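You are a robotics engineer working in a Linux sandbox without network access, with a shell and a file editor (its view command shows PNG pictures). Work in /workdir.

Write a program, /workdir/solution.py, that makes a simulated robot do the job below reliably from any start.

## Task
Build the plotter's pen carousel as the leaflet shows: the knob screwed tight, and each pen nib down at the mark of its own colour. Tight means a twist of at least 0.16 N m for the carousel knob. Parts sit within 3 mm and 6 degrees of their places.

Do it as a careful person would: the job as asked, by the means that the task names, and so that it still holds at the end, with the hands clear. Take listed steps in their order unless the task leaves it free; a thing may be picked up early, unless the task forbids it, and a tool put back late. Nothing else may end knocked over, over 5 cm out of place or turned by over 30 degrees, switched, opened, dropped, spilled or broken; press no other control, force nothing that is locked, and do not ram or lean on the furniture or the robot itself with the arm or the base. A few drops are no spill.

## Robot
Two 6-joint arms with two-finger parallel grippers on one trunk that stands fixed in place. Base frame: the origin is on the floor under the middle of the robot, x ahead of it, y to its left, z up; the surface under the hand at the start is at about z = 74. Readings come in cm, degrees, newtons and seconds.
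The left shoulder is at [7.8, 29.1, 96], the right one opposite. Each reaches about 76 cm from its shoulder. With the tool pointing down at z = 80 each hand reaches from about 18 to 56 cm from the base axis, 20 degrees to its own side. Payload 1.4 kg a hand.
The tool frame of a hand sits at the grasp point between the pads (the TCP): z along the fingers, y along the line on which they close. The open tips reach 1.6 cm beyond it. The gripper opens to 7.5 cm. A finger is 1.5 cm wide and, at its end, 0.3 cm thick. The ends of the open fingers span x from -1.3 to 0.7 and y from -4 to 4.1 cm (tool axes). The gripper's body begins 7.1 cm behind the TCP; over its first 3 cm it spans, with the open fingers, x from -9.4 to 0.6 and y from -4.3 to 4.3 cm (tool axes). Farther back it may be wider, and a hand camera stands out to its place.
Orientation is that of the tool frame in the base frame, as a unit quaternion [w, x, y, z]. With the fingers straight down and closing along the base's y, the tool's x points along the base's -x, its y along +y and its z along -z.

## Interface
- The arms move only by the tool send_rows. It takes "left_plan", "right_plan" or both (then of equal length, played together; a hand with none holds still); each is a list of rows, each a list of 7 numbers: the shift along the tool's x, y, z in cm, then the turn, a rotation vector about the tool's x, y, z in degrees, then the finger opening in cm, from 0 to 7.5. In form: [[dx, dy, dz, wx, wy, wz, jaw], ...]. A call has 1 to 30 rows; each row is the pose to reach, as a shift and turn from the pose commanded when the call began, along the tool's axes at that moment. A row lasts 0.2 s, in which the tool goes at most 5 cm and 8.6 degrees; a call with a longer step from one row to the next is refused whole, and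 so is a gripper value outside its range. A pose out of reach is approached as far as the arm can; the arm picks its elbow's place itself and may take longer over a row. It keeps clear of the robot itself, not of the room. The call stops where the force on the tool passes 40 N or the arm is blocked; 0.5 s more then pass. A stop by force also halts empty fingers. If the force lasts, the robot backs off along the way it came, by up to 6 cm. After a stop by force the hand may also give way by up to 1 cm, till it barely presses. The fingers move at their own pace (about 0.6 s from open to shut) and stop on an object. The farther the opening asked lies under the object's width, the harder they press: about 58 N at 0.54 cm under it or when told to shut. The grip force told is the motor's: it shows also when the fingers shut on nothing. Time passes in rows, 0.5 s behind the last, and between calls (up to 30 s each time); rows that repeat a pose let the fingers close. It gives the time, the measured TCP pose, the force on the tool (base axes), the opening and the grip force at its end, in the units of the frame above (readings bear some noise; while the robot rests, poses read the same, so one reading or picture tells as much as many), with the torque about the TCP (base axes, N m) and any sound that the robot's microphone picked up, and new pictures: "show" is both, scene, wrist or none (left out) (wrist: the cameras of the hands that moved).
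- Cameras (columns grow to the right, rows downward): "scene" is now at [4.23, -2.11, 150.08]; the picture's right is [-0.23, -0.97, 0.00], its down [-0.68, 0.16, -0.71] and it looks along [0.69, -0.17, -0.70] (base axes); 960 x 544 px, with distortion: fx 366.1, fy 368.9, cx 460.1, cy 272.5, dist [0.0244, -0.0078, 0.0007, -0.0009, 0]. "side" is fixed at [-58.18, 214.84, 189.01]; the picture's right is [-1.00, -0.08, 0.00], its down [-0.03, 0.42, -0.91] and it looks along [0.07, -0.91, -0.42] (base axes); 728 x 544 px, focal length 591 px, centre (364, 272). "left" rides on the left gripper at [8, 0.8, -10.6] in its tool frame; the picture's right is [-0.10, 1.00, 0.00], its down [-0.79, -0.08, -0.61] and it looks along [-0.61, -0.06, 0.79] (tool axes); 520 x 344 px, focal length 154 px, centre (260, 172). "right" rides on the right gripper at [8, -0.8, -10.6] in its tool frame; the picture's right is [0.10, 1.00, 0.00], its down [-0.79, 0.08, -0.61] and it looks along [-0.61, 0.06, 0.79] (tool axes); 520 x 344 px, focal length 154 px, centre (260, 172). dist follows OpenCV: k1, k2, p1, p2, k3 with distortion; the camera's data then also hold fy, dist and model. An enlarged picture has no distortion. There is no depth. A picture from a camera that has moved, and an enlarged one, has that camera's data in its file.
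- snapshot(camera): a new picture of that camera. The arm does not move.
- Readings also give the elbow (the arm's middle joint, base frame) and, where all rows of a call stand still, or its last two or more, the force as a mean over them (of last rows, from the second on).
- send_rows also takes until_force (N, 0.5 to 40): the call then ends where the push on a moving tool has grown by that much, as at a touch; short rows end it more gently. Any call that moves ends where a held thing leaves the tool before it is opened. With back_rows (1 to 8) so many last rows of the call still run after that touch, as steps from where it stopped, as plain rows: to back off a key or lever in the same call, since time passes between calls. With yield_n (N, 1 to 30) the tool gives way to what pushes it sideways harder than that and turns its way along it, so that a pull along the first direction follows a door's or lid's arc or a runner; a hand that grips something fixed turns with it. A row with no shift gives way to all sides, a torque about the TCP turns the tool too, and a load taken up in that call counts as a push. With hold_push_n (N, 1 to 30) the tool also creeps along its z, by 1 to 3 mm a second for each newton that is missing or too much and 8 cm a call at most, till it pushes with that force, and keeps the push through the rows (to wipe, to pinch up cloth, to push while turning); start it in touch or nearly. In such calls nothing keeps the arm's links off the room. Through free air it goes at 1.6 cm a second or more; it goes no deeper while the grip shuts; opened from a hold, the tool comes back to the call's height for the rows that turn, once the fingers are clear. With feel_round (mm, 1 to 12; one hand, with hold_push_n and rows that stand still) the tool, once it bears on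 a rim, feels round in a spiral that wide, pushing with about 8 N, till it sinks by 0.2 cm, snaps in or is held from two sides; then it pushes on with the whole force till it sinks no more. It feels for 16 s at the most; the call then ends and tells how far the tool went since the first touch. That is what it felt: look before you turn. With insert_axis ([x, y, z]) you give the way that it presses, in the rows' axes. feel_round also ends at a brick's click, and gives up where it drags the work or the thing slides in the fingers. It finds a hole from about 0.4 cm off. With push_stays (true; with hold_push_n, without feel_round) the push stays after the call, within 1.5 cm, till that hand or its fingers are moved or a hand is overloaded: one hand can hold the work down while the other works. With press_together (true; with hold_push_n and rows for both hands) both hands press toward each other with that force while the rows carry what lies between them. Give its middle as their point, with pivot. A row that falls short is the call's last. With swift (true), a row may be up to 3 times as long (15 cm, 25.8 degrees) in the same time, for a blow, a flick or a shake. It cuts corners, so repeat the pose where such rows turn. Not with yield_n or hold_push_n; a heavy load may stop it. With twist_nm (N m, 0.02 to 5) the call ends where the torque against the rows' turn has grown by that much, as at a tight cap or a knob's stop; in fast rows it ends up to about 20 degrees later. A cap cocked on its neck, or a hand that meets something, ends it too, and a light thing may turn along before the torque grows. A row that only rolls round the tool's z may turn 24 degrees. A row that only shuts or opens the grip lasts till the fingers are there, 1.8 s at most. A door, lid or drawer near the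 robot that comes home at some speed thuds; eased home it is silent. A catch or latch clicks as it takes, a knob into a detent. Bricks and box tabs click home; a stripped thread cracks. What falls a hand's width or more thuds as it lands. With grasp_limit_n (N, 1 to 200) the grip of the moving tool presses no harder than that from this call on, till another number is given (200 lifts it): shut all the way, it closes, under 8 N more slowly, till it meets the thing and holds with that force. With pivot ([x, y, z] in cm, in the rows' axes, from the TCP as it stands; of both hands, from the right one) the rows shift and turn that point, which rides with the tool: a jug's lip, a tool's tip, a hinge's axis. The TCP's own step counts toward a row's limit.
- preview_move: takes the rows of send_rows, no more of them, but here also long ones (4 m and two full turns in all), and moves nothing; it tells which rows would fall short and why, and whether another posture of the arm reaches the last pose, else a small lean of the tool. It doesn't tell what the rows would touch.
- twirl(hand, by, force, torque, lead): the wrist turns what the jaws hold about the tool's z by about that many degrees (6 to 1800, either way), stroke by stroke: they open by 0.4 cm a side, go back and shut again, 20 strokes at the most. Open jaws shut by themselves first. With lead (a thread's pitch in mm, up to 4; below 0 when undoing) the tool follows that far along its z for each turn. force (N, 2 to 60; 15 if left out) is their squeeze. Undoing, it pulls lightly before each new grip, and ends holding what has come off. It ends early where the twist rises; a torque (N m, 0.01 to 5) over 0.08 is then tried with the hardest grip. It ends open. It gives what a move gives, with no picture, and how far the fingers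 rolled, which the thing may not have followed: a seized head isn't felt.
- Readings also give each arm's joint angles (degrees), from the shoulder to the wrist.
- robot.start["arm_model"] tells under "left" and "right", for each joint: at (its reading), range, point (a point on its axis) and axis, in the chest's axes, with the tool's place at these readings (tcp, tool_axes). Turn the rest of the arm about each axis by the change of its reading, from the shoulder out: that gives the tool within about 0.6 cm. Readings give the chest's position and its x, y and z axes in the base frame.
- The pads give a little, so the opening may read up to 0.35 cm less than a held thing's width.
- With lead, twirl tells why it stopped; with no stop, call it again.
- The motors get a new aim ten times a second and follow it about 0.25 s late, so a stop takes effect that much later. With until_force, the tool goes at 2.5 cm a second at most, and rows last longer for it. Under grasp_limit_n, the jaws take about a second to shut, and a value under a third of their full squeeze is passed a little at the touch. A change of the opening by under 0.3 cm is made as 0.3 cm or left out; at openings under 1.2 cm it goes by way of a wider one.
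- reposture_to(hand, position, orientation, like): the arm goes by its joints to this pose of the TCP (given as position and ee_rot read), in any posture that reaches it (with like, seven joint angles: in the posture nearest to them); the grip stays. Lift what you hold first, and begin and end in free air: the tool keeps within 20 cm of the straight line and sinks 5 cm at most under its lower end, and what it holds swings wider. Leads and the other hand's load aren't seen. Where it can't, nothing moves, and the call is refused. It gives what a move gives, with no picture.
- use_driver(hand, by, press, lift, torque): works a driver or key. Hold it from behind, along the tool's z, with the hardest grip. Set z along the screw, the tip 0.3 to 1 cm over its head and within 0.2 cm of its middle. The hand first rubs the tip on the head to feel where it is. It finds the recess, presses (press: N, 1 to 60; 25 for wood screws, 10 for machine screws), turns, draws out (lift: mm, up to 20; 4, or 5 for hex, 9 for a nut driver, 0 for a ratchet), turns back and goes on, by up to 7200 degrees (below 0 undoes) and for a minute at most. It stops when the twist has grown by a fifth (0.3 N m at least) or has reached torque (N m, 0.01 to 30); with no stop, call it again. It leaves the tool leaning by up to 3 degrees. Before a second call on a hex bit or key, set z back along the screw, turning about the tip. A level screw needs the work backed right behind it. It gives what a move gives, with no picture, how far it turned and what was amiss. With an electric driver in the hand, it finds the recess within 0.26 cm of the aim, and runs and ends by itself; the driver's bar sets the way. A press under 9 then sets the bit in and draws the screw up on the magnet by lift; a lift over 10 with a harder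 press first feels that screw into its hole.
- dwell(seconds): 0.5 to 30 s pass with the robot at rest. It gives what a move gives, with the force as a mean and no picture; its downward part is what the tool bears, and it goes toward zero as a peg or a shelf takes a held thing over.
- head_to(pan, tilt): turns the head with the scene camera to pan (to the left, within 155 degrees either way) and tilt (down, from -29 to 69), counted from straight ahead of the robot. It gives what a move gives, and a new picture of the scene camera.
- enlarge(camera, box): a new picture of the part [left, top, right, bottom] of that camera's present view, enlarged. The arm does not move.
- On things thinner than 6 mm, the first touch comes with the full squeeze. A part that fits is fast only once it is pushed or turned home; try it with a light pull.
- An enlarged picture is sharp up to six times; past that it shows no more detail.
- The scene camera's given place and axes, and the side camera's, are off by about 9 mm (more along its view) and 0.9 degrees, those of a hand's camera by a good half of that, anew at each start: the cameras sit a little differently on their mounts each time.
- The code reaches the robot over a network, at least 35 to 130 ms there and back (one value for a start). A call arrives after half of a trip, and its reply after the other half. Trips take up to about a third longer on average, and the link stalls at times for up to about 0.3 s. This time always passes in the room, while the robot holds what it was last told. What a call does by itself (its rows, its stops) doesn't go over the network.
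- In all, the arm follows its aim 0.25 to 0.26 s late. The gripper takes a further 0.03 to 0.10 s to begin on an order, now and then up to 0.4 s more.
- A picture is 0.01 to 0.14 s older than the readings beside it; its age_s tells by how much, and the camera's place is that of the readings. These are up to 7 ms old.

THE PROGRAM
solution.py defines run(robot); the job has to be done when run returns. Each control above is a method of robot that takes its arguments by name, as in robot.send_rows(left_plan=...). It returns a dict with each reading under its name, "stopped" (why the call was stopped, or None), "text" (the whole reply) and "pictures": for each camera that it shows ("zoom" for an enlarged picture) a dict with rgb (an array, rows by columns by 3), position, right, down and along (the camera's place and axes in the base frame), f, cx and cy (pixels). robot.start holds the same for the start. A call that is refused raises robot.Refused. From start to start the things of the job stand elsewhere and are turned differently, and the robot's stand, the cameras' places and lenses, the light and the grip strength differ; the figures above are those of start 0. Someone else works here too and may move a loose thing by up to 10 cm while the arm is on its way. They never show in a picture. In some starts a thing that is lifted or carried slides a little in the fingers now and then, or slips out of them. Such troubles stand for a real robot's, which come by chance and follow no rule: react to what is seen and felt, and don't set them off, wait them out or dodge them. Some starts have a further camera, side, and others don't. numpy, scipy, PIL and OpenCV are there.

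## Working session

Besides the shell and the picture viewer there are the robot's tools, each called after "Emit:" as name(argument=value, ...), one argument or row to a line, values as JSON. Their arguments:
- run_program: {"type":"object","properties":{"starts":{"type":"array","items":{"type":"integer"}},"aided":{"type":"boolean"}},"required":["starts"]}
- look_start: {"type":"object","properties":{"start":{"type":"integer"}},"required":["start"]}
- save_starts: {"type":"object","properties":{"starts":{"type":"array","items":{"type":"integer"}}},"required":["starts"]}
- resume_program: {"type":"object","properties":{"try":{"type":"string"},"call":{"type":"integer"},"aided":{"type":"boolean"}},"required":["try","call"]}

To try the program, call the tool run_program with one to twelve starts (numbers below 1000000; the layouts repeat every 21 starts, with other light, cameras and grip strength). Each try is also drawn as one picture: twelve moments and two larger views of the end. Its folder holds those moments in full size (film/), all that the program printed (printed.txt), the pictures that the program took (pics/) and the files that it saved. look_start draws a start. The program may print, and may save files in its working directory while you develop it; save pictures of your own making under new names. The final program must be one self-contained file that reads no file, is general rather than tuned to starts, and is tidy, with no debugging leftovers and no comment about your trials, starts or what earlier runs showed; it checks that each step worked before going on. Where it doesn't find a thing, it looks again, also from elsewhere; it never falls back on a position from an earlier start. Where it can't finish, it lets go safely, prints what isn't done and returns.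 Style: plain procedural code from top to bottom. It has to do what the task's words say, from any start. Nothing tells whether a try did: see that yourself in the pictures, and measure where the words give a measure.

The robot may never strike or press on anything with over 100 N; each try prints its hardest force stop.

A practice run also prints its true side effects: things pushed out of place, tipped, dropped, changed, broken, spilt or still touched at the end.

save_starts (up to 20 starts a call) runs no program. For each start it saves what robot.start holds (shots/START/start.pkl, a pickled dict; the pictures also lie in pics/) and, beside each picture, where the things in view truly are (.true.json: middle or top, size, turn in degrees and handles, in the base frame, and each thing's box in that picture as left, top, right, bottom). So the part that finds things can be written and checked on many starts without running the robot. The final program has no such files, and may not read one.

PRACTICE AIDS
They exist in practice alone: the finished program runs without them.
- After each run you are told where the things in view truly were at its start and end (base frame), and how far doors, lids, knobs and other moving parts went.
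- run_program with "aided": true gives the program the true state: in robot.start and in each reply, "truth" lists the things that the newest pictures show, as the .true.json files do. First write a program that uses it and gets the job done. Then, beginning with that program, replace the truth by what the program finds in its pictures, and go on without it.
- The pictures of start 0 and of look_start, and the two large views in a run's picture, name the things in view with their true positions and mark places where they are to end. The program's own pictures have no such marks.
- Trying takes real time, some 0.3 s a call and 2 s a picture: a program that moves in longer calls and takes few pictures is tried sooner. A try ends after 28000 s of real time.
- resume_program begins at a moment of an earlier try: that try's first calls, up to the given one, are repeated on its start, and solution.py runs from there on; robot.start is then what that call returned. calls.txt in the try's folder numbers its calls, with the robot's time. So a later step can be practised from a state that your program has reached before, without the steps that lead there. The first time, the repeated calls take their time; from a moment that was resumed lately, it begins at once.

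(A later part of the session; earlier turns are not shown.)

```bash
cd /workdir && cat src/a_geometry.py src/b_vision.py
```

```text
"""Builds the pen carousel: base, spacer tube, guide disc, knob, eight pens.

Every part is located by fitting its known outline to the edges in a picture.
The head camera finds the parts; the hand cameras guide each grasp and each
insertion, because the arms' own readings are too coarse for that.
Lengths are in cm, angles in degrees, poses are 4 x 4 matrices.
"""
import cv2
import numpy as np
from numpy.linalg import inv, norm
from scipy.spatial.transform import Rotation

TABLE = 74.0
UP = np.array([0.0, 0.0, 1.0])
HANDS = ("left", "right")
SIDE = {"left": 1, "right": -1}
KNOB_TORQUE = .24   # N m; tight is 0.16
TRIES = 6           # for each step

# The marks on the base, anticlockwise from above, and the leaflet's pen order.
MARKS = ("black", "red", "orange", "yellow", "green", "blue", "purple", "pink")
PENS = ("red", "black", "yellow", "orange", "blue", "green", "pink", "purple")
TINT = {"red": (1, .26, .26), "orange": (1, .52, .17), "yellow": (1, .84, .24),
        "green": (.49, 1, .55), "blue": (.3, .54, 1), "purple": (.73, .49, 1),
        "pink": (1, .63, .76)}


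# ---------------------------------------------------------------- geometry

def turn(vector):
    return Rotation.from_rotvec(np.asarray(vector, float), degrees=True).as_matrix()


def turn_vector(rotation):
    return Rotation.from_matrix(rotation).as_rotvec(degrees=True)


def spin(angle):
    return turn([0, 0, angle])


def swing(source, target):
    """The smallest rotation that takes one unit vector to another."""
    axis = np.cross(source, target)
    return turn(axis / (norm(axis) + 1e-12) * between(source, target))


def between(a, b):
    return np.degrees(np.arctan2(norm(np.cross(a, b)), np.dot(a, b)))


def bearing(vector):
    return np.degrees(np.arctan2(vector[1], vector[0]))


def polar(radius, angle):
    return radius * np.array([np.cos(np.radians(angle)), np.sin(np.radians(angle))])


def pose(rotation=np.eye(3), position=(0, 0, 0)):
    result = np.eye(4)
    result[:3, :3], result[:3, 3] = rotation, position
    return result


def shift(vector):
    return pose(position=vector)


def rise(height):
    return shift([0, 0, height])


def about(rotation, point):
    return pose(rotation, point - rotation @ point)


def apply(transform, points):
    return np.asarray(points, float) @ transform[:3, :3].T + transform[:3, 3]


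def blend(start, end, share):
    vector = turn_vector(start[:3, :3].T @ end[:3, :3])
    return pose(start[:3, :3] @ turn(share * vector),
                start[:3, 3] + share * (end[:3, 3] - start[:3, 3]))


def gap(start, end):
    """Distance and angle between two poses."""
    return norm(end[:3, 3] - start[:3, 3]), norm(turn_vector(start[:3, :3].T @ end[:3, :3]))


# ------------------------------------------------------------------ shapes
# A shape has edges (points with their directions), round walls and bevelled rims
# that show only in outline, and upright prisms (solids less holes) that hide things.

def ring(radius, z, at=(0, 0), start=0, end=360):
    count = max(5, int((end - start) / 360 * (8 + 14 * radius)))
    angle = np.radians(start + (end - start) * (np.arange(count) + .5) / count)
    cos, sin, zero = np.cos(angle), np.sin(angle), np.zeros(count)
    return np.stack([at[0] + radius * cos, at[1] + radius * sin, z + zero, -sin, cos, zero], 1)


def line(start, end, density=3):
    way = np.subtract(end, start)
    count = max(3, int(norm(way) * density))
    points = start + way * (np.arange(count)[:, None] + .5) / count
    return np.hstack([points, np.tile(way / norm(way), (count, 1))])


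def square(half, z, density=3):
    corners = [(half, half, z), (-half, half, z), (-half, -half, z), (half, -half, z)]
    return np.vstack([line(corners[i - 1], corners[i], density) for i in range(4)])


def flutes(z):
    corners = [(*polar(1.577 if i % 2 else 1.68, 15 * i), z) for i in range(24)]
    return np.vstack([line(corners[i - 1], corners[i]) for i in range(24)])


def rod(radius, low, high, at=(0, 0)):
    return (*at, radius, 0, low, high)


def block(half_x, half_y, low, high, at=(0, 0)):
    return (*at, half_x, half_y, low, high)


def shape(solids, holes=(), edges=(), walls=(), bevels=(), grip=0.0, width=0.0):
    solids = np.array(solids, float)
    hull = []
    for x, y, half_x, half_y, low, high in solids:
        if half_y:
            rim = [(a * half_x, b * half_y) for a in (-1, 1) for b in (-1, 1)]
        else:
            rim = [polar(half_x, angle) for angle in range(0, 360, 30)]
        hull += [(x + a, y + b, z) for a, b in rim for z in (low, high)]
    return {"solids": solids, "holes": np.array(holes, float).reshape(-1, 6),
            "edges": np.vstack([np.zeros((0, 6)), *edges]), "walls": walls, "bevels": bevels,
            "hull": np.array(hull), "middle": np.array([0, 0, solids[:, 5].max() / 2]),
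            "grip": grip, "width": width}


def mark_angle(colour):
    return -67.5 + 45 * MARKS.index(colour)


def base_edges():
    edges = [square(1, 1.4), square(1, 5.56), ring(.305, 7.28)]
    edges += [line((x, y, 1.4), (x, y, 5.56)) for x in (-1, 1) for y in (-1, 1)]
    for colour, cup in zip(MARKS, CUPS):
        ends = mark_angle(colour) - 14.4, mark_angle(colour) + 14.4
        edges += [ring(.943, 2.48, cup), ring(.646, 2.48, cup), ring(.943, 1.4, cup)]
        edges += [ring(radius, z, (0, 0), *ends)
                  for radius, z in ((5.5, 1.4), (6.67, 1.4), (6.8, 1.265), (6.8, .155))]
        edges += [line((*polar(5.5, end), 1.4), (*polar(6.67, end), 1.4)) for end in ends]
    return edges


def finger_edges():
    """The outline of the two open fingertips, in the tool's frame."""
    inner = np.array([(.55, 3.75, 1.55), (-.55, 3.75, 1.55), (-1.49, 3.75, .56), (-2.55, 3.75, -.9)])
    pairs = [*zip(inner, inner[1:]), (np.array([.55, 4.02, 1.55]), np.array([.57, 4.34, -.4]))]
    return [line(a * (1, side, 1), b * (1, side, 1), 7) for a, b in pairs for side in (-1, 1)]


CUPS = [polar(4.4, mark_angle(colour)) for colour in MARKS]
SHAPES = {
    "base": shape(
        [rod(6.8, 0, 1.4), block(1, 1, 1.4, 5.7), rod(.385, 5.7, 7.25)]
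        + [rod(.943, 1.4, 2.48, cup) for cup in CUPS],
        edges=base_edges(),
        walls=[(cup, .943, 1.4, .943, 2.48) for cup in CUPS] + [((0, 0), .385, 6.1, .385, 7.1)],
        grip=4.4, width=2.0),
    "tube": shape(
        [rod(1.8, .08, 2.72), rod(1.7, 0, 2.8)], [rod(1.5, 0, 2.8)],
        [ring(radius, z) for radius, depth in ((1.8, .08), (1.72, 0), (1.55, 0), (1.474, .08))
         for z in (depth, 2.8 - depth)],
        [((0, 0), 1.8, .1, 1.8, 2.7)], grip=1.9, width=3.6),
    "disc": shape(
        [rod(5.5, 0, .6), rod(1.8, .6, 1.8)],
        [block(1.025, 1.025, 0, 1.8)] + [rod(.66, 0, .6, cup) for cup in CUPS],
        [ring(5.5, .6), ring(5.5, 0), ring(1.8, 1.8), ring(1.8, .6), square(1.025, 1.8, 6)]
        + [ring(.66, z, cup) for cup in CUPS for z in (0, .6)],
        [((0, 0), 1.8, .6, 1.8, 1.8)], grip=1.65, width=3.6),
    "knob": shape(
        [rod(1.035, .09, 1.1), rod(.94, 0, .1), rod(1.58, 1.15, 2.32), rod(1.5, 1.07, 2.4)],
        [rod(.43, 0, 2.4), rod(.49, -.1, .1), rod(.49, 2.3, 2.5)],
        [ring(1.5, 2.4), ring(.514, 2.4), ring(.433, 2.31), ring(1.54, 1.07), ring(1.035, .99),
         ring(.945, 0), ring(.514, 0), ring(.433, .08)],
        [((0, 0), 1.65, 1.2, 1.65, 2.25), ((0, 0), 1.035, .1, 1.035, .95)],
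        [(flutes(2.31), 1), (flutes(1.17), -1), (ring(1.035, .08), -1)], grip=1.9, width=3.1),
    "pen": shape(
        [rod(.2, 0, .8), rod(.582, .8, 4.23), rod(.61, 4.23, 6.55), rod(.83, 3.33, 3.64)], (),
        [ring(.54, 6.6), ring(.61, 4.23), ring(.83, 3.64), ring(.83, 3.33), ring(.582, .8)],
        [((0, 0), .61, 4.3, .61, 6.45), ((0, 0), .582, 3.7, .582, 4.1), ((0, 0), .582, .9, .582, 3.2)],
        [(ring(.61, 6.55), 1)], grip=5.6, width=1.2),
    "fingers": shape([rod(.1, 0, .1)], edges=finger_edges()),
    "rack": shape([block(2, 9.3, .8, 5.2), block(9.5, 10, 0, .8, (6.5, 0))]),
}


def shape_of(name):
    return SHAPES["pen" if name in PENS else name.split()[-1]]


def flanks(wall, eye):
    """The two lines along which a round wall turns away from the eye."""
    at, radius_low, low, radius_high, high = wall
    toward = eye[:2] - at
    radius = radius_low + (radius_high - radius_low) * (eye[2] - low) / (high - low)
    spread = np.degrees(np.arccos(np.clip(radius / (norm(toward) + 1e-9), -1, 1)))
    return [line((*(at + polar(radius_low, angle)), low), (*(at + polar(radius_high, angle)), high), 5)
            for angle in (bearing(toward) - spread, bearing(toward) + spread)]


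def in_outline(bevel, eye):
    """The points of a rim at which either its wall or its bevel, but not both, faces the eye."""
    rim, upward = bevel
    toward = eye - rim[:, :3]
    facing = (toward[:, :2] * rim[:, :2]).sum(1) / norm(rim[:, :2], axis=1)
    return rim[(facing > 0) != (facing + upward * toward[:, 2] > 0)]


def passage(prisms, points, eye, grow):
    """Where the lines from the points (0) to the eye (1) enter and leave each prism."""
    way = (eye - points + 1e-9)[:, None]
    start = points[:, None, :2] - prisms[:, :2]
    half = prisms[:, 2:4] + grow
    levels = (prisms[:, 4:] + (-grow, grow) - points[:, None, 2:]) / way[..., 2:]
    a, b = (way[..., :2] ** 2).sum(2), (start * way[..., :2]).sum(2)
    root = np.sqrt(np.maximum(b * b - a * ((start ** 2).sum(2) - half[:, 0] ** 2), 0))
    faces = np.stack([(-half - start) / way[..., :2], (half - start) / way[..., :2]])
    is_round = prisms[:, 3] == 0
    enter = np.where(is_round, (-b - root) / a, faces.min(0).max(2))
    leave = np.where(is_round, (-b + root) / a, faces.max(0).min(2))
    return np.maximum(enter, levels.min(2)).clip(0), np.minimum(leave, levels.max(2)).clip(None, 1)


def hidden_by(name, place, points, eye, grow):
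    """Which of the points the named thing hides from the eye."""
    local = inv(place)
    points, eye, form = apply(local, points), apply(local, eye), shape_of(name)
    enter, leave = passage(form["solids"], points, eye, grow)
    hole_enter, hole_leave = passage(form["holes"], points, eye, .03)
    through = (hole_enter[:, None] <= enter[..., None]) & (hole_leave[:, None] >= leave[..., None])
    return ((leave > enter) & ~through.any(2)).any(1)


def distance_to(name, place, points):
    """Distance from each point to the named thing."""
    solids = shape_of(name)["solids"]
    local = apply(inv(place), points)[..., None, :]
    across = np.abs(local[..., :2] - solids[:, :2])
    flat = np.where(solids[:, 3] == 0, (norm(across, axis=-1) - solids[:, 2]).clip(0),
                    norm((across - solids[:, 2:4]).clip(0), axis=-1))
    above = np.maximum(solids[:, 4] - local[..., 2], local[..., 2] - solids[:, 5]).clip(0)
    return np.hypot(flat, above).min(-1)


def middle(name, place):
    return apply(place, shape_of(name)["middle"])


def hull(name, place):
    return apply(place, shape_of(name)["hull"])


# ------------------------------------------------------- fitting to pictures
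# A scene maps the names of things to their poses.

def prepare(shot, view):
    """A picture with its camera's pose, ready for fitting."""
    rgb = shot["rgb"].astype(np.float32)
    return {"rgb": cv2.GaussianBlur(rgb, (0, 0), .7), "view": view, "f": shot["f"],
            "centre": np.array([shot["cx"], shot["cy"]]), "size": np.array(rgb.shape[1::-1]),
            "free": np.ones(rgb.shape[:2], np.uint8), "grain": {}}


def project(picture, points):
    local = apply(inv(picture["view"]), points)
    return picture["centre"] + picture["f"] * local[..., :2] / local[..., 2:].clip(.5)


def ray(picture, pixel):
    way = picture["view"][:3, :3] @ [*((pixel - picture["centre"]) / picture["f"]), 1]
    return way / norm(way)


def sample(image, pixels):
    pixels = np.atleast_2d(pixels - .5).astype(np.float32)
    grid = pixels.reshape(len(pixels), -1, 2)
    values = cv2.remap(image, grid[..., 0], grid[..., 1], cv2.INTER_LINEAR,
                       borderMode=cv2.BORDER_REPLICATE)
    return values.reshape(pixels.shape[:-1] + image.shape[2:])


def paint_out(mask, pixels, value, margin=0):
    outline = cv2.convexHull(pixels.clip(-5000, 5000).astype(np.int32))
    cv2.fillConvexPoly(mask, outline, value)
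    if margin:
        cv2.polylines(mask, [outline], True, value, 2 * margin)


def grain(picture, scale):
    """The edges' directions, as cosine and sine of the double angle, at a reduced scale."""
    if scale not in picture["grain"]:
        image = cv2.resize(picture["rgb"], None, fx=1 / scale, fy=1 / scale,
                           interpolation=cv2.INTER_AREA)
        image = cv2.GaussianBlur(image, (0, 0), 1.2)
        dx, dy = (cv2.Sobel(image, cv2.CV_32F, *order) / 8 for order in ((1, 0), (0, 1)))
        xx, yy, xy = (dx * dx).sum(2), (dy * dy).sum(2), (dx * dy).sum(2)
        picture["grain"][scale] = np.dstack([xx - yy, 2 * xy]) / (xx + yy + 12)[..., None]
    return picture["grain"][scale]


def doubled(normals):
    return np.stack([normals[:, 0] ** 2 - normals[:, 1] ** 2, 2 * normals[:, 0] * normals[:, 1]], 1)


def visible_edges(picture, scene, names):
    """Points on the edges of the named things that show, with pixels and pixel normals."""
    eye, edges = picture["view"][:3, 3], []
    for name in names:
        form, place = shape_of(name), scene[name]
        local_eye = apply(inv(place), eye)
        local = np.vstack([form["edges"], *(in_outline(bevel, local_eye) for bevel in form["bevels"]),
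                           *(flank for wall in form["walls"] for flank in flanks(wall, local_eye))])
        edges.append(np.hstack([apply(place, local[:, :3]), local[:, 3:] @ place[:3, :3].T]))
    edges = np.vstack(edges)
    pixels = project(picture, edges[:, :3])
    edges = edges[((pixels > 3) & (pixels < picture["size"] - 3)).all(1)]
    for name, place in scene.items():
        edges = edges[~hidden_by(name, place, edges[:, :3], eye, -.03 if name in names else .03)]
    pixels = project(picture, edges[:, :3])
    shown = picture["free"][pixels[:, 1].astype(int), pixels[:, 0].astype(int)] > 0
    edges, pixels = edges[shown], pixels[shown]
    along = project(picture, edges[:, :3] + .01 * edges[:, 3:]) - pixels
    along /= norm(along, axis=1, keepdims=True) + 1e-12
    return edges[:, :3], pixels, np.stack([-along[:, 1], along[:, 0]], 1)


def nearest_edges(picture, pixels, normals, spread):
    """How far along each normal the likeliest edge lies, and how clear it is."""
    steps = np.arange(-3 * spread - 1, 3 * spread + 1.01, .5)
    lines = pixels[:, None] + normals[:, None] * steps[:, None]
    along = (normals[:, ::-1] * (-1, 1))[:, None]
    profile = sum(sample(picture["rgb"], lines + side * along) for side in (-1.5, 0, 1.5)) / 3
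    slope, steps = norm(profile[:, 2:] - profile[:, :-2], axis=2), steps[2:-2]
    before, here, after = slope[:, :-2], slope[:, 1:-1], slope[:, 2:]
    merit = (here >= after) * (here > before) * here / (here + 12) * np.exp(-.5 * (steps / spread) ** 2)
    best = np.arange(len(pixels)), merit.argmax(1)
    before, here, after = before[best], here[best], after[best]
    vertex = .5 * (before - after) / np.minimum(before - 2 * here + after, -1e-6)
    offsets = steps[best[1]] + .5 * vertex.clip(-.5, .5)
    direction = sample(grain(picture, 1), pixels + normals * offsets[:, None])
    parallel = (direction * doubled(normals)).sum(1) / (norm(direction, axis=1) + 1e-6)
    return offsets, (merit[best] > 0) * here ** 2 / (here ** 2 + 40) * parallel.clip(0)


def moved(scene, names, change):
    return {name: change @ place if name in names else place for name, place in scene.items()}


def refine(picture, scene, names, spread, slack):
    """The move of the named things that lays their edges on the picture's, and its score.

    Slack is how far they may plausibly have turned and shifted."""
    pivot, change = middle(names[0], scene[names[0]]), np.eye(4)
    axes, prior = picture["view"][:3, :3], np.repeat(slack, 3) ** -2.0
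    for spread in np.geomspace(spread, 1, 6).tolist() + [1]:
        points, pixels, normals = visible_edges(picture, moved(scene, names, change), names)
        if len(points) < 15:
            return change, 0.0
        offsets, clarity = nearest_edges(picture, pixels, normals, spread)
        local, centre = apply(inv(picture["view"]), points), apply(change, pivot)
        inward = -(normals * local[:, :2]).sum(1) / local[:, 2]
        pull = np.column_stack([normals, inward]) * picture["f"] / local[:, 2:] @ axes.T
        effect = np.hstack([np.radians(np.cross(points - centre, pull)), pull])
        so_far, step = np.hstack([turn_vector(change[:3, :3]), centre - pivot]), np.zeros(6)
        for _ in range(5):
            misses = offsets - effect @ step
            weights = clarity / (1 + (misses / (.7 * spread)) ** 2) ** 2 / spread ** 2
            step = np.linalg.solve(effect.T @ (effect * weights[:, None]) + np.diag(prior),
                                   effect.T @ (weights * offsets) - prior * so_far)
        change = shift(step[3:]) @ about(turn(step[:3]), centre) @ change
    matched = normals.T @ (normals * (clarity * np.exp(-.5 * misses ** 2))[:, None])
    return change, np.sqrt(abs(np.linalg.det(matched)) / np.linalg.det(normals.T @ normals + 5 * np.eye(2)))


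def slide(picture, scene, names, reach, scale):
    """The shift across the view, up to reach, at which the outline matches best, and its score."""
    points, pixels, normals = visible_edges(picture, scene, names)
    if len(points) < 15:
        return np.eye(4), 0.0
    per_cm = picture["f"] / apply(inv(picture["view"]), points)[:, 2].mean() / scale
    span = int(reach * per_cm) + 1
    field = np.pad(grain(picture, scale), ((span, span + 1), (span, span + 1), (0, 0)))
    total = np.zeros((2 * span + 1, 2 * span + 1), np.float32)
    for (u, v), (a, b) in zip((pixels / scale).astype(int), doubled(normals).astype(np.float32)):
        window = field[v:v + 2 * span + 1, u:u + 2 * span + 1]
        total += a * window[..., 0] + b * window[..., 1]
    across = (np.array(cv2.minMaxLoc(total)[3]) - span) / per_cm
    return shift(picture["view"][:3, :2] @ across), total.max() / (len(points) + 30)


def locate(picture, scene, names, guesses, reach, slack):
    """Tries each guessed move of the named things; gives the best fit and its score."""
    extent = np.ptp(project(picture, hull(names[0], scene[names[0]])), axis=0).max()
    scale = int(np.clip(round(extent / 110), 1, 4))
    rough = []
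    for guess in guesses:
        across, score = slide(picture, moved(scene, names, guess), names, reach, scale)
        rough.append((score, across @ guess))
    fits = []
    for _, start in sorted(rough, key=lambda entry: -entry[0])[:3]:
        change, score = refine(picture, moved(scene, names, start), names, 2.5 * scale, slack)
        fits.append((change @ start, score))
    return max(fits, key=lambda fit: fit[1])


def polish(picture, scene, names, change, score):
    """Nudges a fit off edges that lie close beside the right ones, as long as that improves it."""
    for _ in range(3):
        point = middle(names[0], change @ scene[names[0]])
        way, (right, down) = point - picture["view"][:3, 3], picture["view"][:3, :2].T
        nudges = [shift(sign * step) for step in (.09 * right, .09 * down, .035 * way) for sign in (-1, 1)]
        nudges += [about(turn(angle * axis), point) for axis in (right, down) for angle in (-4, 4)]
        fits = [(nudge @ change, *refine(picture, moved(scene, names, nudge @ change), names, 1.5, (4, .6)))
                for nudge in nudges]
        start, step, better = max(fits, key=lambda fit: fit[2])
        if better < score + .015:
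            break
        change, score = step @ start, better
    return change, score


def likeness(rgb, grey, colour):
    """How much pixels look like a colour, from 0 to 1, given the table's grey."""
    rgb = rgb / grey
    brightest, dimmest = rgb.max(-1) + 1e-3, rgb.min(-1)
    if colour == "black":
        return ((.7 - brightest) / .25).clip(0, 1) * (brightest - dimmest < .1)
    if colour == "white":
        return ((dimmest - 1.12) / .2).clip(0, 1)
    miss = ((rgb / brightest[..., None] - TINT[colour]) ** 2).sum(-1)
    return np.exp(-miss / .035) * (brightest / .35).clip(0, 1)


def table_grey(picture):
    rgb = picture["rgb"][::4, ::4].reshape(-1, 3)
    plain = rgb[(rgb.min(1) > .8 * rgb.max(1)) & (rgb.min(1) > 75)]
    return np.median(plain, 0) if len(plain) > 50 else np.full(3, 140.0)


def colour_match(picture, points, colour):
    colours = sample(picture["rgb"], project(picture, points))
    return likeness(colours, table_grey(picture), colour).mean()


def marks_match(picture, place):
    """How well the base's coloured marks agree with a pose of it."""
    return np.mean([colour_match(picture, apply(place, [(*polar(6.1, mark_angle(colour) + off), 1.4)
                                                        for off in (-7, 0, 7)]), colour)
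                    for colour in MARKS])


def cap_match(picture, place, colour):
    return colour_match(picture, apply(place, [(0, 0, z) for z in np.linspace(4.7, 6, 6)]), colour)


def attitudes(name):
    """The ways in which a part may be standing, leaning or lying."""
    tilts = {"base": (), "disc": ((5, 6), (10, 10)), "tube": ((20, 8), (90, 16)),
             "knob": ((20, 6), (65, 16), (90, 16), (180, 1))}.get(name, ((90, 30),))
    leans = [np.eye(3)] + [turn([*polar(tilt, 360 * i / count), 0]) for tilt, count in tilts for i in range(count)]
    spins = np.arange(0, 45, 7.5) if name in ("base", "disc") else [0]
    return [lean @ spin(angle) for lean in leans for angle in spins]


def best_spin(picture, place):
    """The number of eighths of a turn that brings the base's marks into line."""
    return max(range(8), key=lambda i: marks_match(picture, place @ pose(spin(45 * i))))


def recognise(picture, scene, names, point):
    """The move that takes a part, with what sits on it, to its look-alike near a point, and its score."""
    name = names[0]
    start = shift(point - shape_of(name)["middle"]) @ inv(scene[name])
    guesses = [about(attitude, point) for attitude in attitudes(name)]
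    change, score = locate(picture, moved(scene, names, start), names, guesses,
                           4 if name == "base" else 3, (10, 1.5))
    place = change @ start @ scene[name]
    if name == "base":
        place = place @ pose(spin(45 * best_spin(picture, place)))
        score *= marks_match(picture, place) > .3
    elif name == "disc":
        place = max((place, place @ pose(spin(45))),
                    key=lambda p: refine(picture, {**scene, name: p}, names, 1, (1, .1))[1])
    elif name == "tube" and place[2, 2] < 0:
        place = place @ about(turn([180, 0, 0]), SHAPES["tube"]["middle"])
    elif name in PENS:
        score *= cap_match(picture, place, name) > .3
    change = place @ inv(scene[name])
    return refine(picture, moved(scene, names, change), names, 2, (10, 1.5))[0] @ change, score


def at_level(picture, pixel, z):
    eye, way = picture["view"][:3, 3], ray(picture, pixel)
    return eye + way * (z - eye[2]) / min(way[2], -.05)


def blobs(image, size):
    """How much each pixel is the middle of a bright spot of that size."""
    dy, dx = np.gradient(cv2.GaussianBlur(image.astype(np.float32), (0, 0), size))
    (yy, xy), xx = np.gradient(dy), np.gradient(dx, axis=1)
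    return -(xx + yy) / 2 - np.hypot((xx - yy) / 2, xy)


def candidates(picture, scene, name, area):
    """The pixels within an area that look most like a part, best first."""
    rgb, grey = picture["rgb"], table_grey(picture)
    per_cm = picture["f"] / norm(at_level(picture, picture["size"] / 2, TABLE) - picture["view"][:3, 3])
    size = per_cm * {"base": 4.5, "disc": 3.5, "tube": 1, "knob": 1.1}.get(name, .7)
    light = np.log(rgb / grey + .1)
    if name == "base":
        heat = np.prod([cv2.GaussianBlur(likeness(rgb, grey, colour), (0, 0), size)
                        for colour in ("red", "yellow", "green", "blue")], 0)
    elif name in TINT:
        heat = blobs(likeness(rgb, grey, name), size)
    else:
        heat = blobs(light.max(2) + light.min(2) if name == "knob" else -light.max(2), size)
    weight = np.zeros(heat.shape, np.float32)
    paint_out(weight, project(picture, area), 1)
    for other, place in scene.items():
        if "rack" not in other:
            paint_out(weight, project(picture, hull(other, place)), .1, int(.5 * per_cm))
    heat = heat * weight * picture["free"]
    for _ in range(14 if name == "tube" else 6):
        _, peak, _, pixel = cv2.minMaxLoc(heat)
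        if peak <= 0:
            return
        yield np.array(pixel) + .5
        cv2.circle(heat, pixel, int(2.5 * per_cm + size), 0, -1)
```

```bash
cd /workdir && cat src/c_robot.py
```

```text
# --------------------------------------------------------------- the robot

state = {}      # the robot, its lenses, the head's view and its last overview
readings = {}   # the robot's newest readings
arms = {}       # for each hand: its calibration, its jaw and what it holds
scene = {}      # where each thing is
seated = []     # the base and the parts that sit on it

PAD = np.array([0, 0, .9])      # the point between the fingertips that takes a part
FINGER = [(.55, 1.55, .3), (-.55, 1.55, .3), (-1.5, .6, .4), (.6, -.4, .6), (-2.6, -.9, .6),
          (.6, -3.4, 1.9), (-5.6, -3.5, .6), (.6, -6, 2.8), (-9.4, -5.4, 1), (-9.4, -7, 2.8)]


def call(control, **arguments):
    reply = getattr(state["robot"], control)(**arguments)
    readings.update(reply)
    follow_hands()
    return reply


def follow_hands():
    for hand, arm in arms.items():
        if arm["held"]:
            scene[arm["held"]] = tool_pose(hand) @ arm["hold"]


def read_pose(hand):
    w, x, y, z = readings[hand + "_ee_rot"]
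    return pose(Rotation.from_quat([x, y, z, w]).as_matrix(), readings[hand + "_position"])


def tool_pose(hand):
    """Where the tool is: its reading, with the error that its camera has shown."""
    return shift(arms[hand]["offset"]) @ read_pose(hand) @ pose(arms[hand]["twist"])


def as_read(hand, goal):
    return shift(-arms[hand]["offset"]) @ goal @ pose(arms[hand]["twist"].T)


def correct_tool(hand, change):
    true, read = change @ tool_pose(hand), read_pose(hand)
    arms[hand].update(offset=true[:3, 3] - read[:3, 3], twist=read[:3, :3].T @ true[:3, :3])
    follow_hands()


def pointing(heading, pitch):
    """A tool that points down, its fingertips pitched toward the heading."""
    return spin(heading) @ turn([0, 180 - pitch, 0])


def from_shoulder(hand, point):
    return point[:2] - np.array([6, 30 * SIDE[hand]])


def outward(hand, point):
    return bearing(from_shoulder(hand, point))


def aside(hand, goal):
    """How far the tool is turned away from the arm's own direction."""
    return abs((bearing(goal[:3, 1]) - 90 - outward(hand, goal[:3, 3]) + 180) % 360 - 180)


def reachable(hand, goal):
    """Whether the arm's joints can take a pose with some travel to spare."""
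    goal = as_read(hand, goal)
    wrist = apply(goal, (-4.4, 0, -16.63)) - (6, 30 * SIDE[hand], 96)
    local = spin(-bearing(wrist)) @ goal[:3, :3]
    pitch = np.degrees(np.arctan2(local[0, 2], local[2, 2])) % 360
    local = turn([0, -pitch, 0]) @ local
    sway = np.degrees(np.arctan2(-local[1, 2], local[2, 2]))
    roll = bearing((turn([-sway, 0, 0]) @ local)[:, 0])
    up, out = np.array([wrist[2], norm(wrist[:2]) - 2]) - polar(7.4, pitch)
    span = np.hypot(up, out)
    bend = np.degrees(np.arccos(np.clip((span ** 2 - 26.4 ** 2 - 25.22 ** 2) / (2 * 26.4 * 25.22), -1, 1)))
    shoulder = bearing((up, out)) - bearing((26.4, 0) + polar(25.22, bend))
    flex = pitch - shoulder - bend - 13.76
    return span < 50.4 and bend < 155 and shoulder > -80 and max(abs(flex), abs(sway), abs(roll) - 30) < 83


def within_reach(hand, goal):
    """A pose on the way, drawn toward the shoulder as far as the arm needs."""
    inward = -np.array([*polar(1, outward(hand, goal[:3, 3])), 0])
    options = (shift(inward * step) @ goal for step in range(9))
    return next((option for option in options if reachable(hand, option)), goal)


def finger_points(jaw, sides=(-1, 1)):
    return np.array([(x, side * (jaw / 2 + out), z)
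                     for side in sides for x, z, thick in FINGER for out in (0, thick)])


def camera_points(hand):
    """The corners of the hand's camera and points on its stalk, in the tool's frame."""
    cube = [(a, b, c - 1.25) for a in (-1.25, 0, 1.25) for b in (-1.25, 1.25) for c in (-1.25, 1.25)]
    cube = apply(arms[hand]["mount"], cube)
    return np.vstack([cube, np.linspace((-1.4, 0, -12), cube.mean(0), 7)])


def clearance(points, ignore):
    """The least distance of the points from the things on the table and the tote to their left."""
    room = np.full(points.shape[:-1], 99.0)
    for name, place in scene.items():
        if name not in ignore:
            room = np.minimum(room, distance_to(name, place, points))
    if "left rack" in scene:
        beside = scene["left rack"][1, 3] + 15 - points[..., 1]
        room = np.minimum(room, np.maximum(beside, points[..., 2] - TABLE - 7))
    return room.min(-1)


def room_for(hand, goal, jaw, ignore):
    """The room round the fingers and the camera with the tool at a pose."""
    fingers, camera = apply(goal, finger_points(jaw)), apply(goal, camera_points(hand))
    racks = [name for name in scene if "rack" in name]
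    return min(clearance(fingers, ignore + racks) + .5, clearance(fingers + UP * 2, ignore) + .5,
               clearance(camera, ignore), camera[:, 2].min() - TABLE)


def glide(hand, goals, jaw=None, stride=3.0, **options):
    """Moves the tool through the poses, starting and ending gently; tells what stopped it."""
    arm, path, last = arms[hand], [], tool_pose(hand)
    arm["jaw"] = arm["jaw"] if jaw is None else jaw
    for goal in goals:
        distance, angle = gap(last, goal)
        count = int(np.ceil(max(distance / stride, angle / 5.2)))
        path += [blend(last, goal, (1 - np.cos(np.pi * (i + 1) / count)) / 2) for i in range(count)]
        last = goal
    path, origin = path + [last], read_pose(hand)
    for first in range(0, len(path), 30):
        steps = [inv(origin) @ as_read(hand, place) for place in path[first:first + 30]]
        rows = [[*step[:3, 3].tolist(), *turn_vector(step[:3, :3]).tolist(), float(arm["jaw"])]
                for step in steps]
        reply = call("send_rows", **{hand + "_plan": rows}, **options)
        origin = origin @ steps[-1]
        if reply["stopped"] or gap(read_pose(hand), origin)[0] > 3.5:
            return reply["stopped"] or "it fell short"
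    return None


def move(hand, *goals, **options):
    stopped = glide(hand, goals, **options)
    if stopped:
        raise RuntimeError(f"the {hand} hand did not get there: {stopped}")


def settle(hand, goal, **options):
    """Moves the tool to a pose and takes up what the soft joints leave over."""
    for _ in range(3):
        move(hand, goal, **options)
        distance, angle = gap(tool_pose(hand), goal)
        if distance < .15 and angle < .7:
            return


def travel(hand, goal, jaw=None):
    """Moves the tool to a pose by the lowest way that clears everything."""
    start, arm = tool_pose(hand), arms[hand]
    body = [finger_points(7.5), finger_points(readings[hand + "_opening"]), camera_points(hand)]
    if arm["held"]:
        body.append(hull(arm["held"], arm["hold"]))
    for level in min(start[2, 3], goal[2, 3]) + np.arange(0, 20, 1.5):
        ends = [within_reach(hand, rise(level - end[2, 3]) @ end) if level > end[2, 3] else end
                for end in (start, goal)]
        swept = np.vstack([apply(blend(*ends, share), np.vstack(body)) for share in np.linspace(0, 1, 40)])
        if clearance(swept, [arm["held"]]) > 1.8 and swept[:, 2].min() > TABLE + 1.5:
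            break
    if level > start[2, 3]:
        move(hand, ends[0])
    move(hand, ends[1], goal, jaw=jaw)


def set_jaw(hand, jaw, **options):
    arms[hand]["jaw"] = jaw
    call("send_rows", **{hand + "_plan": [[0, 0, 0, 0, 0, 0, float(jaw)]] * 3}, **options)


def park(hand):
    goal = pose(pointing(55 * SIDE[hand], 10), (19, 51 * SIDE[hand], 100))
    if gap(tool_pose(hand), goal)[0] > 5:
        travel(hand, goal)


def make_way_for(hand):
    park("left" if hand == "right" else "right")


# ----------------------------------------------------------------- looking

def title(name):
    return name + " pen" if name in PENS else name


def camera_view(shot):
    axes = np.stack([shot["right"], shot["down"], shot["along"]], 1)
    return pose(Rotation.from_matrix(axes).as_matrix(), shot["position"])


def photograph(camera, points, margin):
    """An enlarged picture that holds the points, with a margin round them."""
    view = state["head"] if camera == "scene" else tool_pose(camera) @ arms[camera]["mount"]
    lens = dict(state["lenses"][camera], view=view)
    pixels, size = project(lens, points).clip(0, lens["size"]), lens["size"]
    spare = margin * lens["f"] / norm(points - view[:3, 3], axis=1).min()
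    half = size * np.clip(((np.ptp(pixels, axis=0) / 2 + spare) / size).max(), 1 / 12, .5)
    centre = ((pixels.min(0) + pixels.max(0)) / 2).clip(half, size - half)
    box = np.hstack([centre - half, centre + half]).round().astype(int).tolist()
    picture = prepare(call("enlarge", camera=camera, box=box)["pictures"]["zoom"], view)
    if camera != "scene":
        for side in (-1, 1):
            finger = apply(tool_pose(camera), finger_points(readings[camera + "_opening"], [side]))
            paint_out(picture["free"], project(picture, finger), 0, 3)
    return picture


def depth_guesses(picture, point, depths):
    way = point - picture["view"][:3, 3]
    return [shift(way / norm(way) * depth) for depth in depths]


def look_at(hand, names, reach, turns=((0, 0, 0),)):
    """The move of the named things to where a hand's camera sees them, and its score."""
    name, place = names[0], scene[names[0]]
    picture, point = photograph(hand, hull(name, place), reach + .3), middle(name, place)
    steps = int(min(reach, 2.5) / .8)
    spins = [turn(place[:3, 2] * angle) for angle in ((0, 10, -10) if name == "knob" else (0,))]
    guesses = [deeper @ about(turn(vector) @ spun, point) for vector in turns for spun in spins
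               for deeper in depth_guesses(picture, point, .8 * np.arange(-steps, steps + 1))]
    change, score = locate(picture, scene, names, guesses, reach, (4, reach))
    if name in PENS:
        score *= cap_match(picture, change @ place, name) > .15
    elif name == "base" and reach > 2:
        score *= best_spin(picture, change @ place) == 0
    return change, score


def calibrate_camera(hand):
    """Finds from the fingertips how the hand's camera sits on its mount."""
    for x, y, heading in ((31, 18, -55), (31, 26, -80), (33, 30, 0)):
        travel(hand, pose(pointing(heading * SIDE[hand], 0), (x, y * SIDE[hand], TABLE + 13)), 7.5)
        fingers = {"fingers": tool_pose(hand)}
        picture = photograph(hand, apply(tool_pose(hand), SHAPES["fingers"]["edges"][:, :3]), 1.4)
        picture["free"][:] = 1
        guesses = depth_guesses(picture, tool_pose(hand)[:3, 3], np.arange(-1.75, 1.8, .25))
        change, score = locate(picture, fingers, ["fingers"], guesses, 1.5, (.3, .5))
        if score > .55:
            arms[hand].update(mount=inv(tool_pose(hand)) @ inv(change) @ picture["view"], calibrated=True)
            return
    raise RuntimeError(f"the {hand} camera does not show its fingertips")


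def reading_error(name, change):
    """A small sideways move of a thing at rest is put down to the arm's readings: the shift that undoes it."""
    away = (middle(name, change @ scene[name]) - middle(name, scene[name])) * (1, 1, 0)
    return shift(-away * (norm(away) < 3.5))


def sight_base(hand, reach):
    """Looks at the carousel, which stands level on the table, and corrects the hand's pose by it."""
    names = [name for name in seated if name in ("base", "disc")]
    change, score = look_at(hand, names, reach)
    if score < .5:
        wider = look_at(hand, names, 4, [(0, 0, yaw) for yaw in range(-18, 19, 6)])
        change, score = max((change, score), wider, key=lambda fit: fit[1])
    if score < .4:
        raise RuntimeError("the base is not where it was")
    seen = change @ scene["base"]
    level = rise(TABLE - seen[2, 3]) @ about(swing(seen[:3, 2], UP), seen[:3, 3])
    level = reading_error("base", level @ change) @ level
    scene.update(moved(scene, seated, level @ change))
    correct_tool(hand, level)


def sight_part(hand, name, reach):
    """Updates the place of a part, loose or held, from a hand's camera."""
    change, score = look_at(hand, [name], reach)
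    if score < .45:
        leans = [(*polar(tilt, angle), 0) for tilt in (9, 20) for angle in range(0, 360, 60)]
        wider = look_at(hand, [name], 2.2 if name in PENS else 3, [(0, 0, 0)] + leans)
        change, score = max((change, score), wider, key=lambda fit: fit[1])
    if score < .33:
        raise RuntimeError(f"the {title(name)} is not where it was")
    if arms[hand]["held"] == name:
        arms[hand]["hold"] = inv(tool_pose(hand)) @ change @ scene[name]
    elif reach > 2:
        error = reading_error(name, change)
        correct_tool(hand, error)
        change = error @ change
    scene[name] = change @ scene[name]


def view_carousel(hand):
    """Takes a hand to where its camera shows the whole carousel, and looks at it."""
    make_way_for(hand)
    if not arms[hand]["calibrated"]:
        calibrate_camera(hand)
    centre = scene["base"][:3, 3]
    heading, back = outward(hand, centre), max(4, norm(from_shoulder(hand, centre)) - 50)
    travel(hand, pose(pointing(heading, 25), (*(centre[:2] - polar(back, heading)), TABLE + 15)), 7.5)
    sight_base(hand, 3)


def resting(picture, name, place):
    """Slides a pose along the line of sight until the part rests on what is under it."""
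    lowest = hull(name, place)[:, 2].min()
    if name in PENS and place[2, 2] > .9:
        floor = TABLE + 1.9
    else:
        floor = TABLE if name == "base" else TABLE + .4
    way = middle(name, place) - picture["view"][:3, 3]
    place = shift(way * (floor - lowest) / way[2]) @ place
    if place[2, 2] > .995 and name != "disc" or name == "base":
        place = about(swing(place[:3, 2], UP), middle(name, place)) @ place
    return place


def search(camera, names):
    """Looks for the named parts all over a camera's view; gives those it did not find."""
    area = np.array([(20, -72, 76), (73, -72, 76), (73, 38, 76), (20, 38, 76)], float)
    overview, close_ups, missing = photograph(camera, area, 2), [], list(names)
    if camera == "scene":
        state["overview"] = overview
    for name in names:
        group = list(seated) if name == "base" else [name]
        known = {other: place for other, place in scene.items() if other not in missing + group}
        trial, best = {**known, **{part: scene.get(part, np.eye(4)) for part in group}}, (None, .33)
        for pixel in candidates(overview, known, name, area):
            point = at_level(overview, pixel, TABLE + (5.5 if name in PENS else 2))
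            fitting = [picture for picture in close_ups
                       if (abs(project(picture, point) / picture["size"] - .5) < (.36, .22)).all()]
            close_ups += [] if fitting else [photograph(camera, point[None], 9)]
            picture = (fitting or close_ups)[-1]
            change, score = recognise(picture, trial, group, point)
            if score > best[1]:
                best = resting(picture, name, change @ trial[name]), score
            if score > .48:
                break
        if best[0] is not None:
            if name == "base":
                scene.update(moved(scene, seated, best[0] @ inv(trial[name])))
            scene[name] = best[0]
            missing.remove(name)
    return missing


def survey(names):
    """Finds the named parts anew, with the head turned this way and that."""
    for hand in HANDS:
        park(hand)
    for pan, tilt in ((-12, 59), (-35, 55), (12, 55)):
        state["head"] = camera_view(call("head_to", pan=pan, tilt=tilt)["pictures"]["scene"])
        names = search("scene", names)
        if not names:
            return
    raise RuntimeError("not found: " + ", ".join(map(title, names)))


def place_racks():
    """Each rack, with its board behind it, lies under its row of four pens."""
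    feet = np.array(sorted((scene[name][:3, 3] for name in PENS), key=lambda foot: foot[1]))
    for hand, row in (("right", feet[:4]), ("left", feet[4:])):
        scene[hand + " rack"] = pose(spin(bearing(row[-1] - row[0]) - 90), (*row.mean(0)[:2], TABLE))


def free_spot(wish, radius, ignore):
    """The point nearest to a wish at which the table is bare for a radius around."""
    picture = state["overview"]
    rgb = picture["rgb"] / table_grey(picture)
    bare = (rgb.min(2) > .8 * rgb.max(2)) & (rgb.min(2) > .55)
    patch = np.array([(*polar(share * radius, angle), 0) for share in (.3, .7, 1) for angle in range(0, 360, 15)])
    steps = sorted(((x, y) for x in range(-8, 9) for y in range(-14, 15)), key=lambda step: np.hypot(*step))
    for step in steps:
        spot = np.array([*np.add(wish, step), TABLE])
        if (clearance(spot + patch, ignore) > 1
                and sample(bare.astype(np.float32), project(picture, spot + patch)).mean() > .85):
            return spot
    raise RuntimeError("no free room on the table")
```

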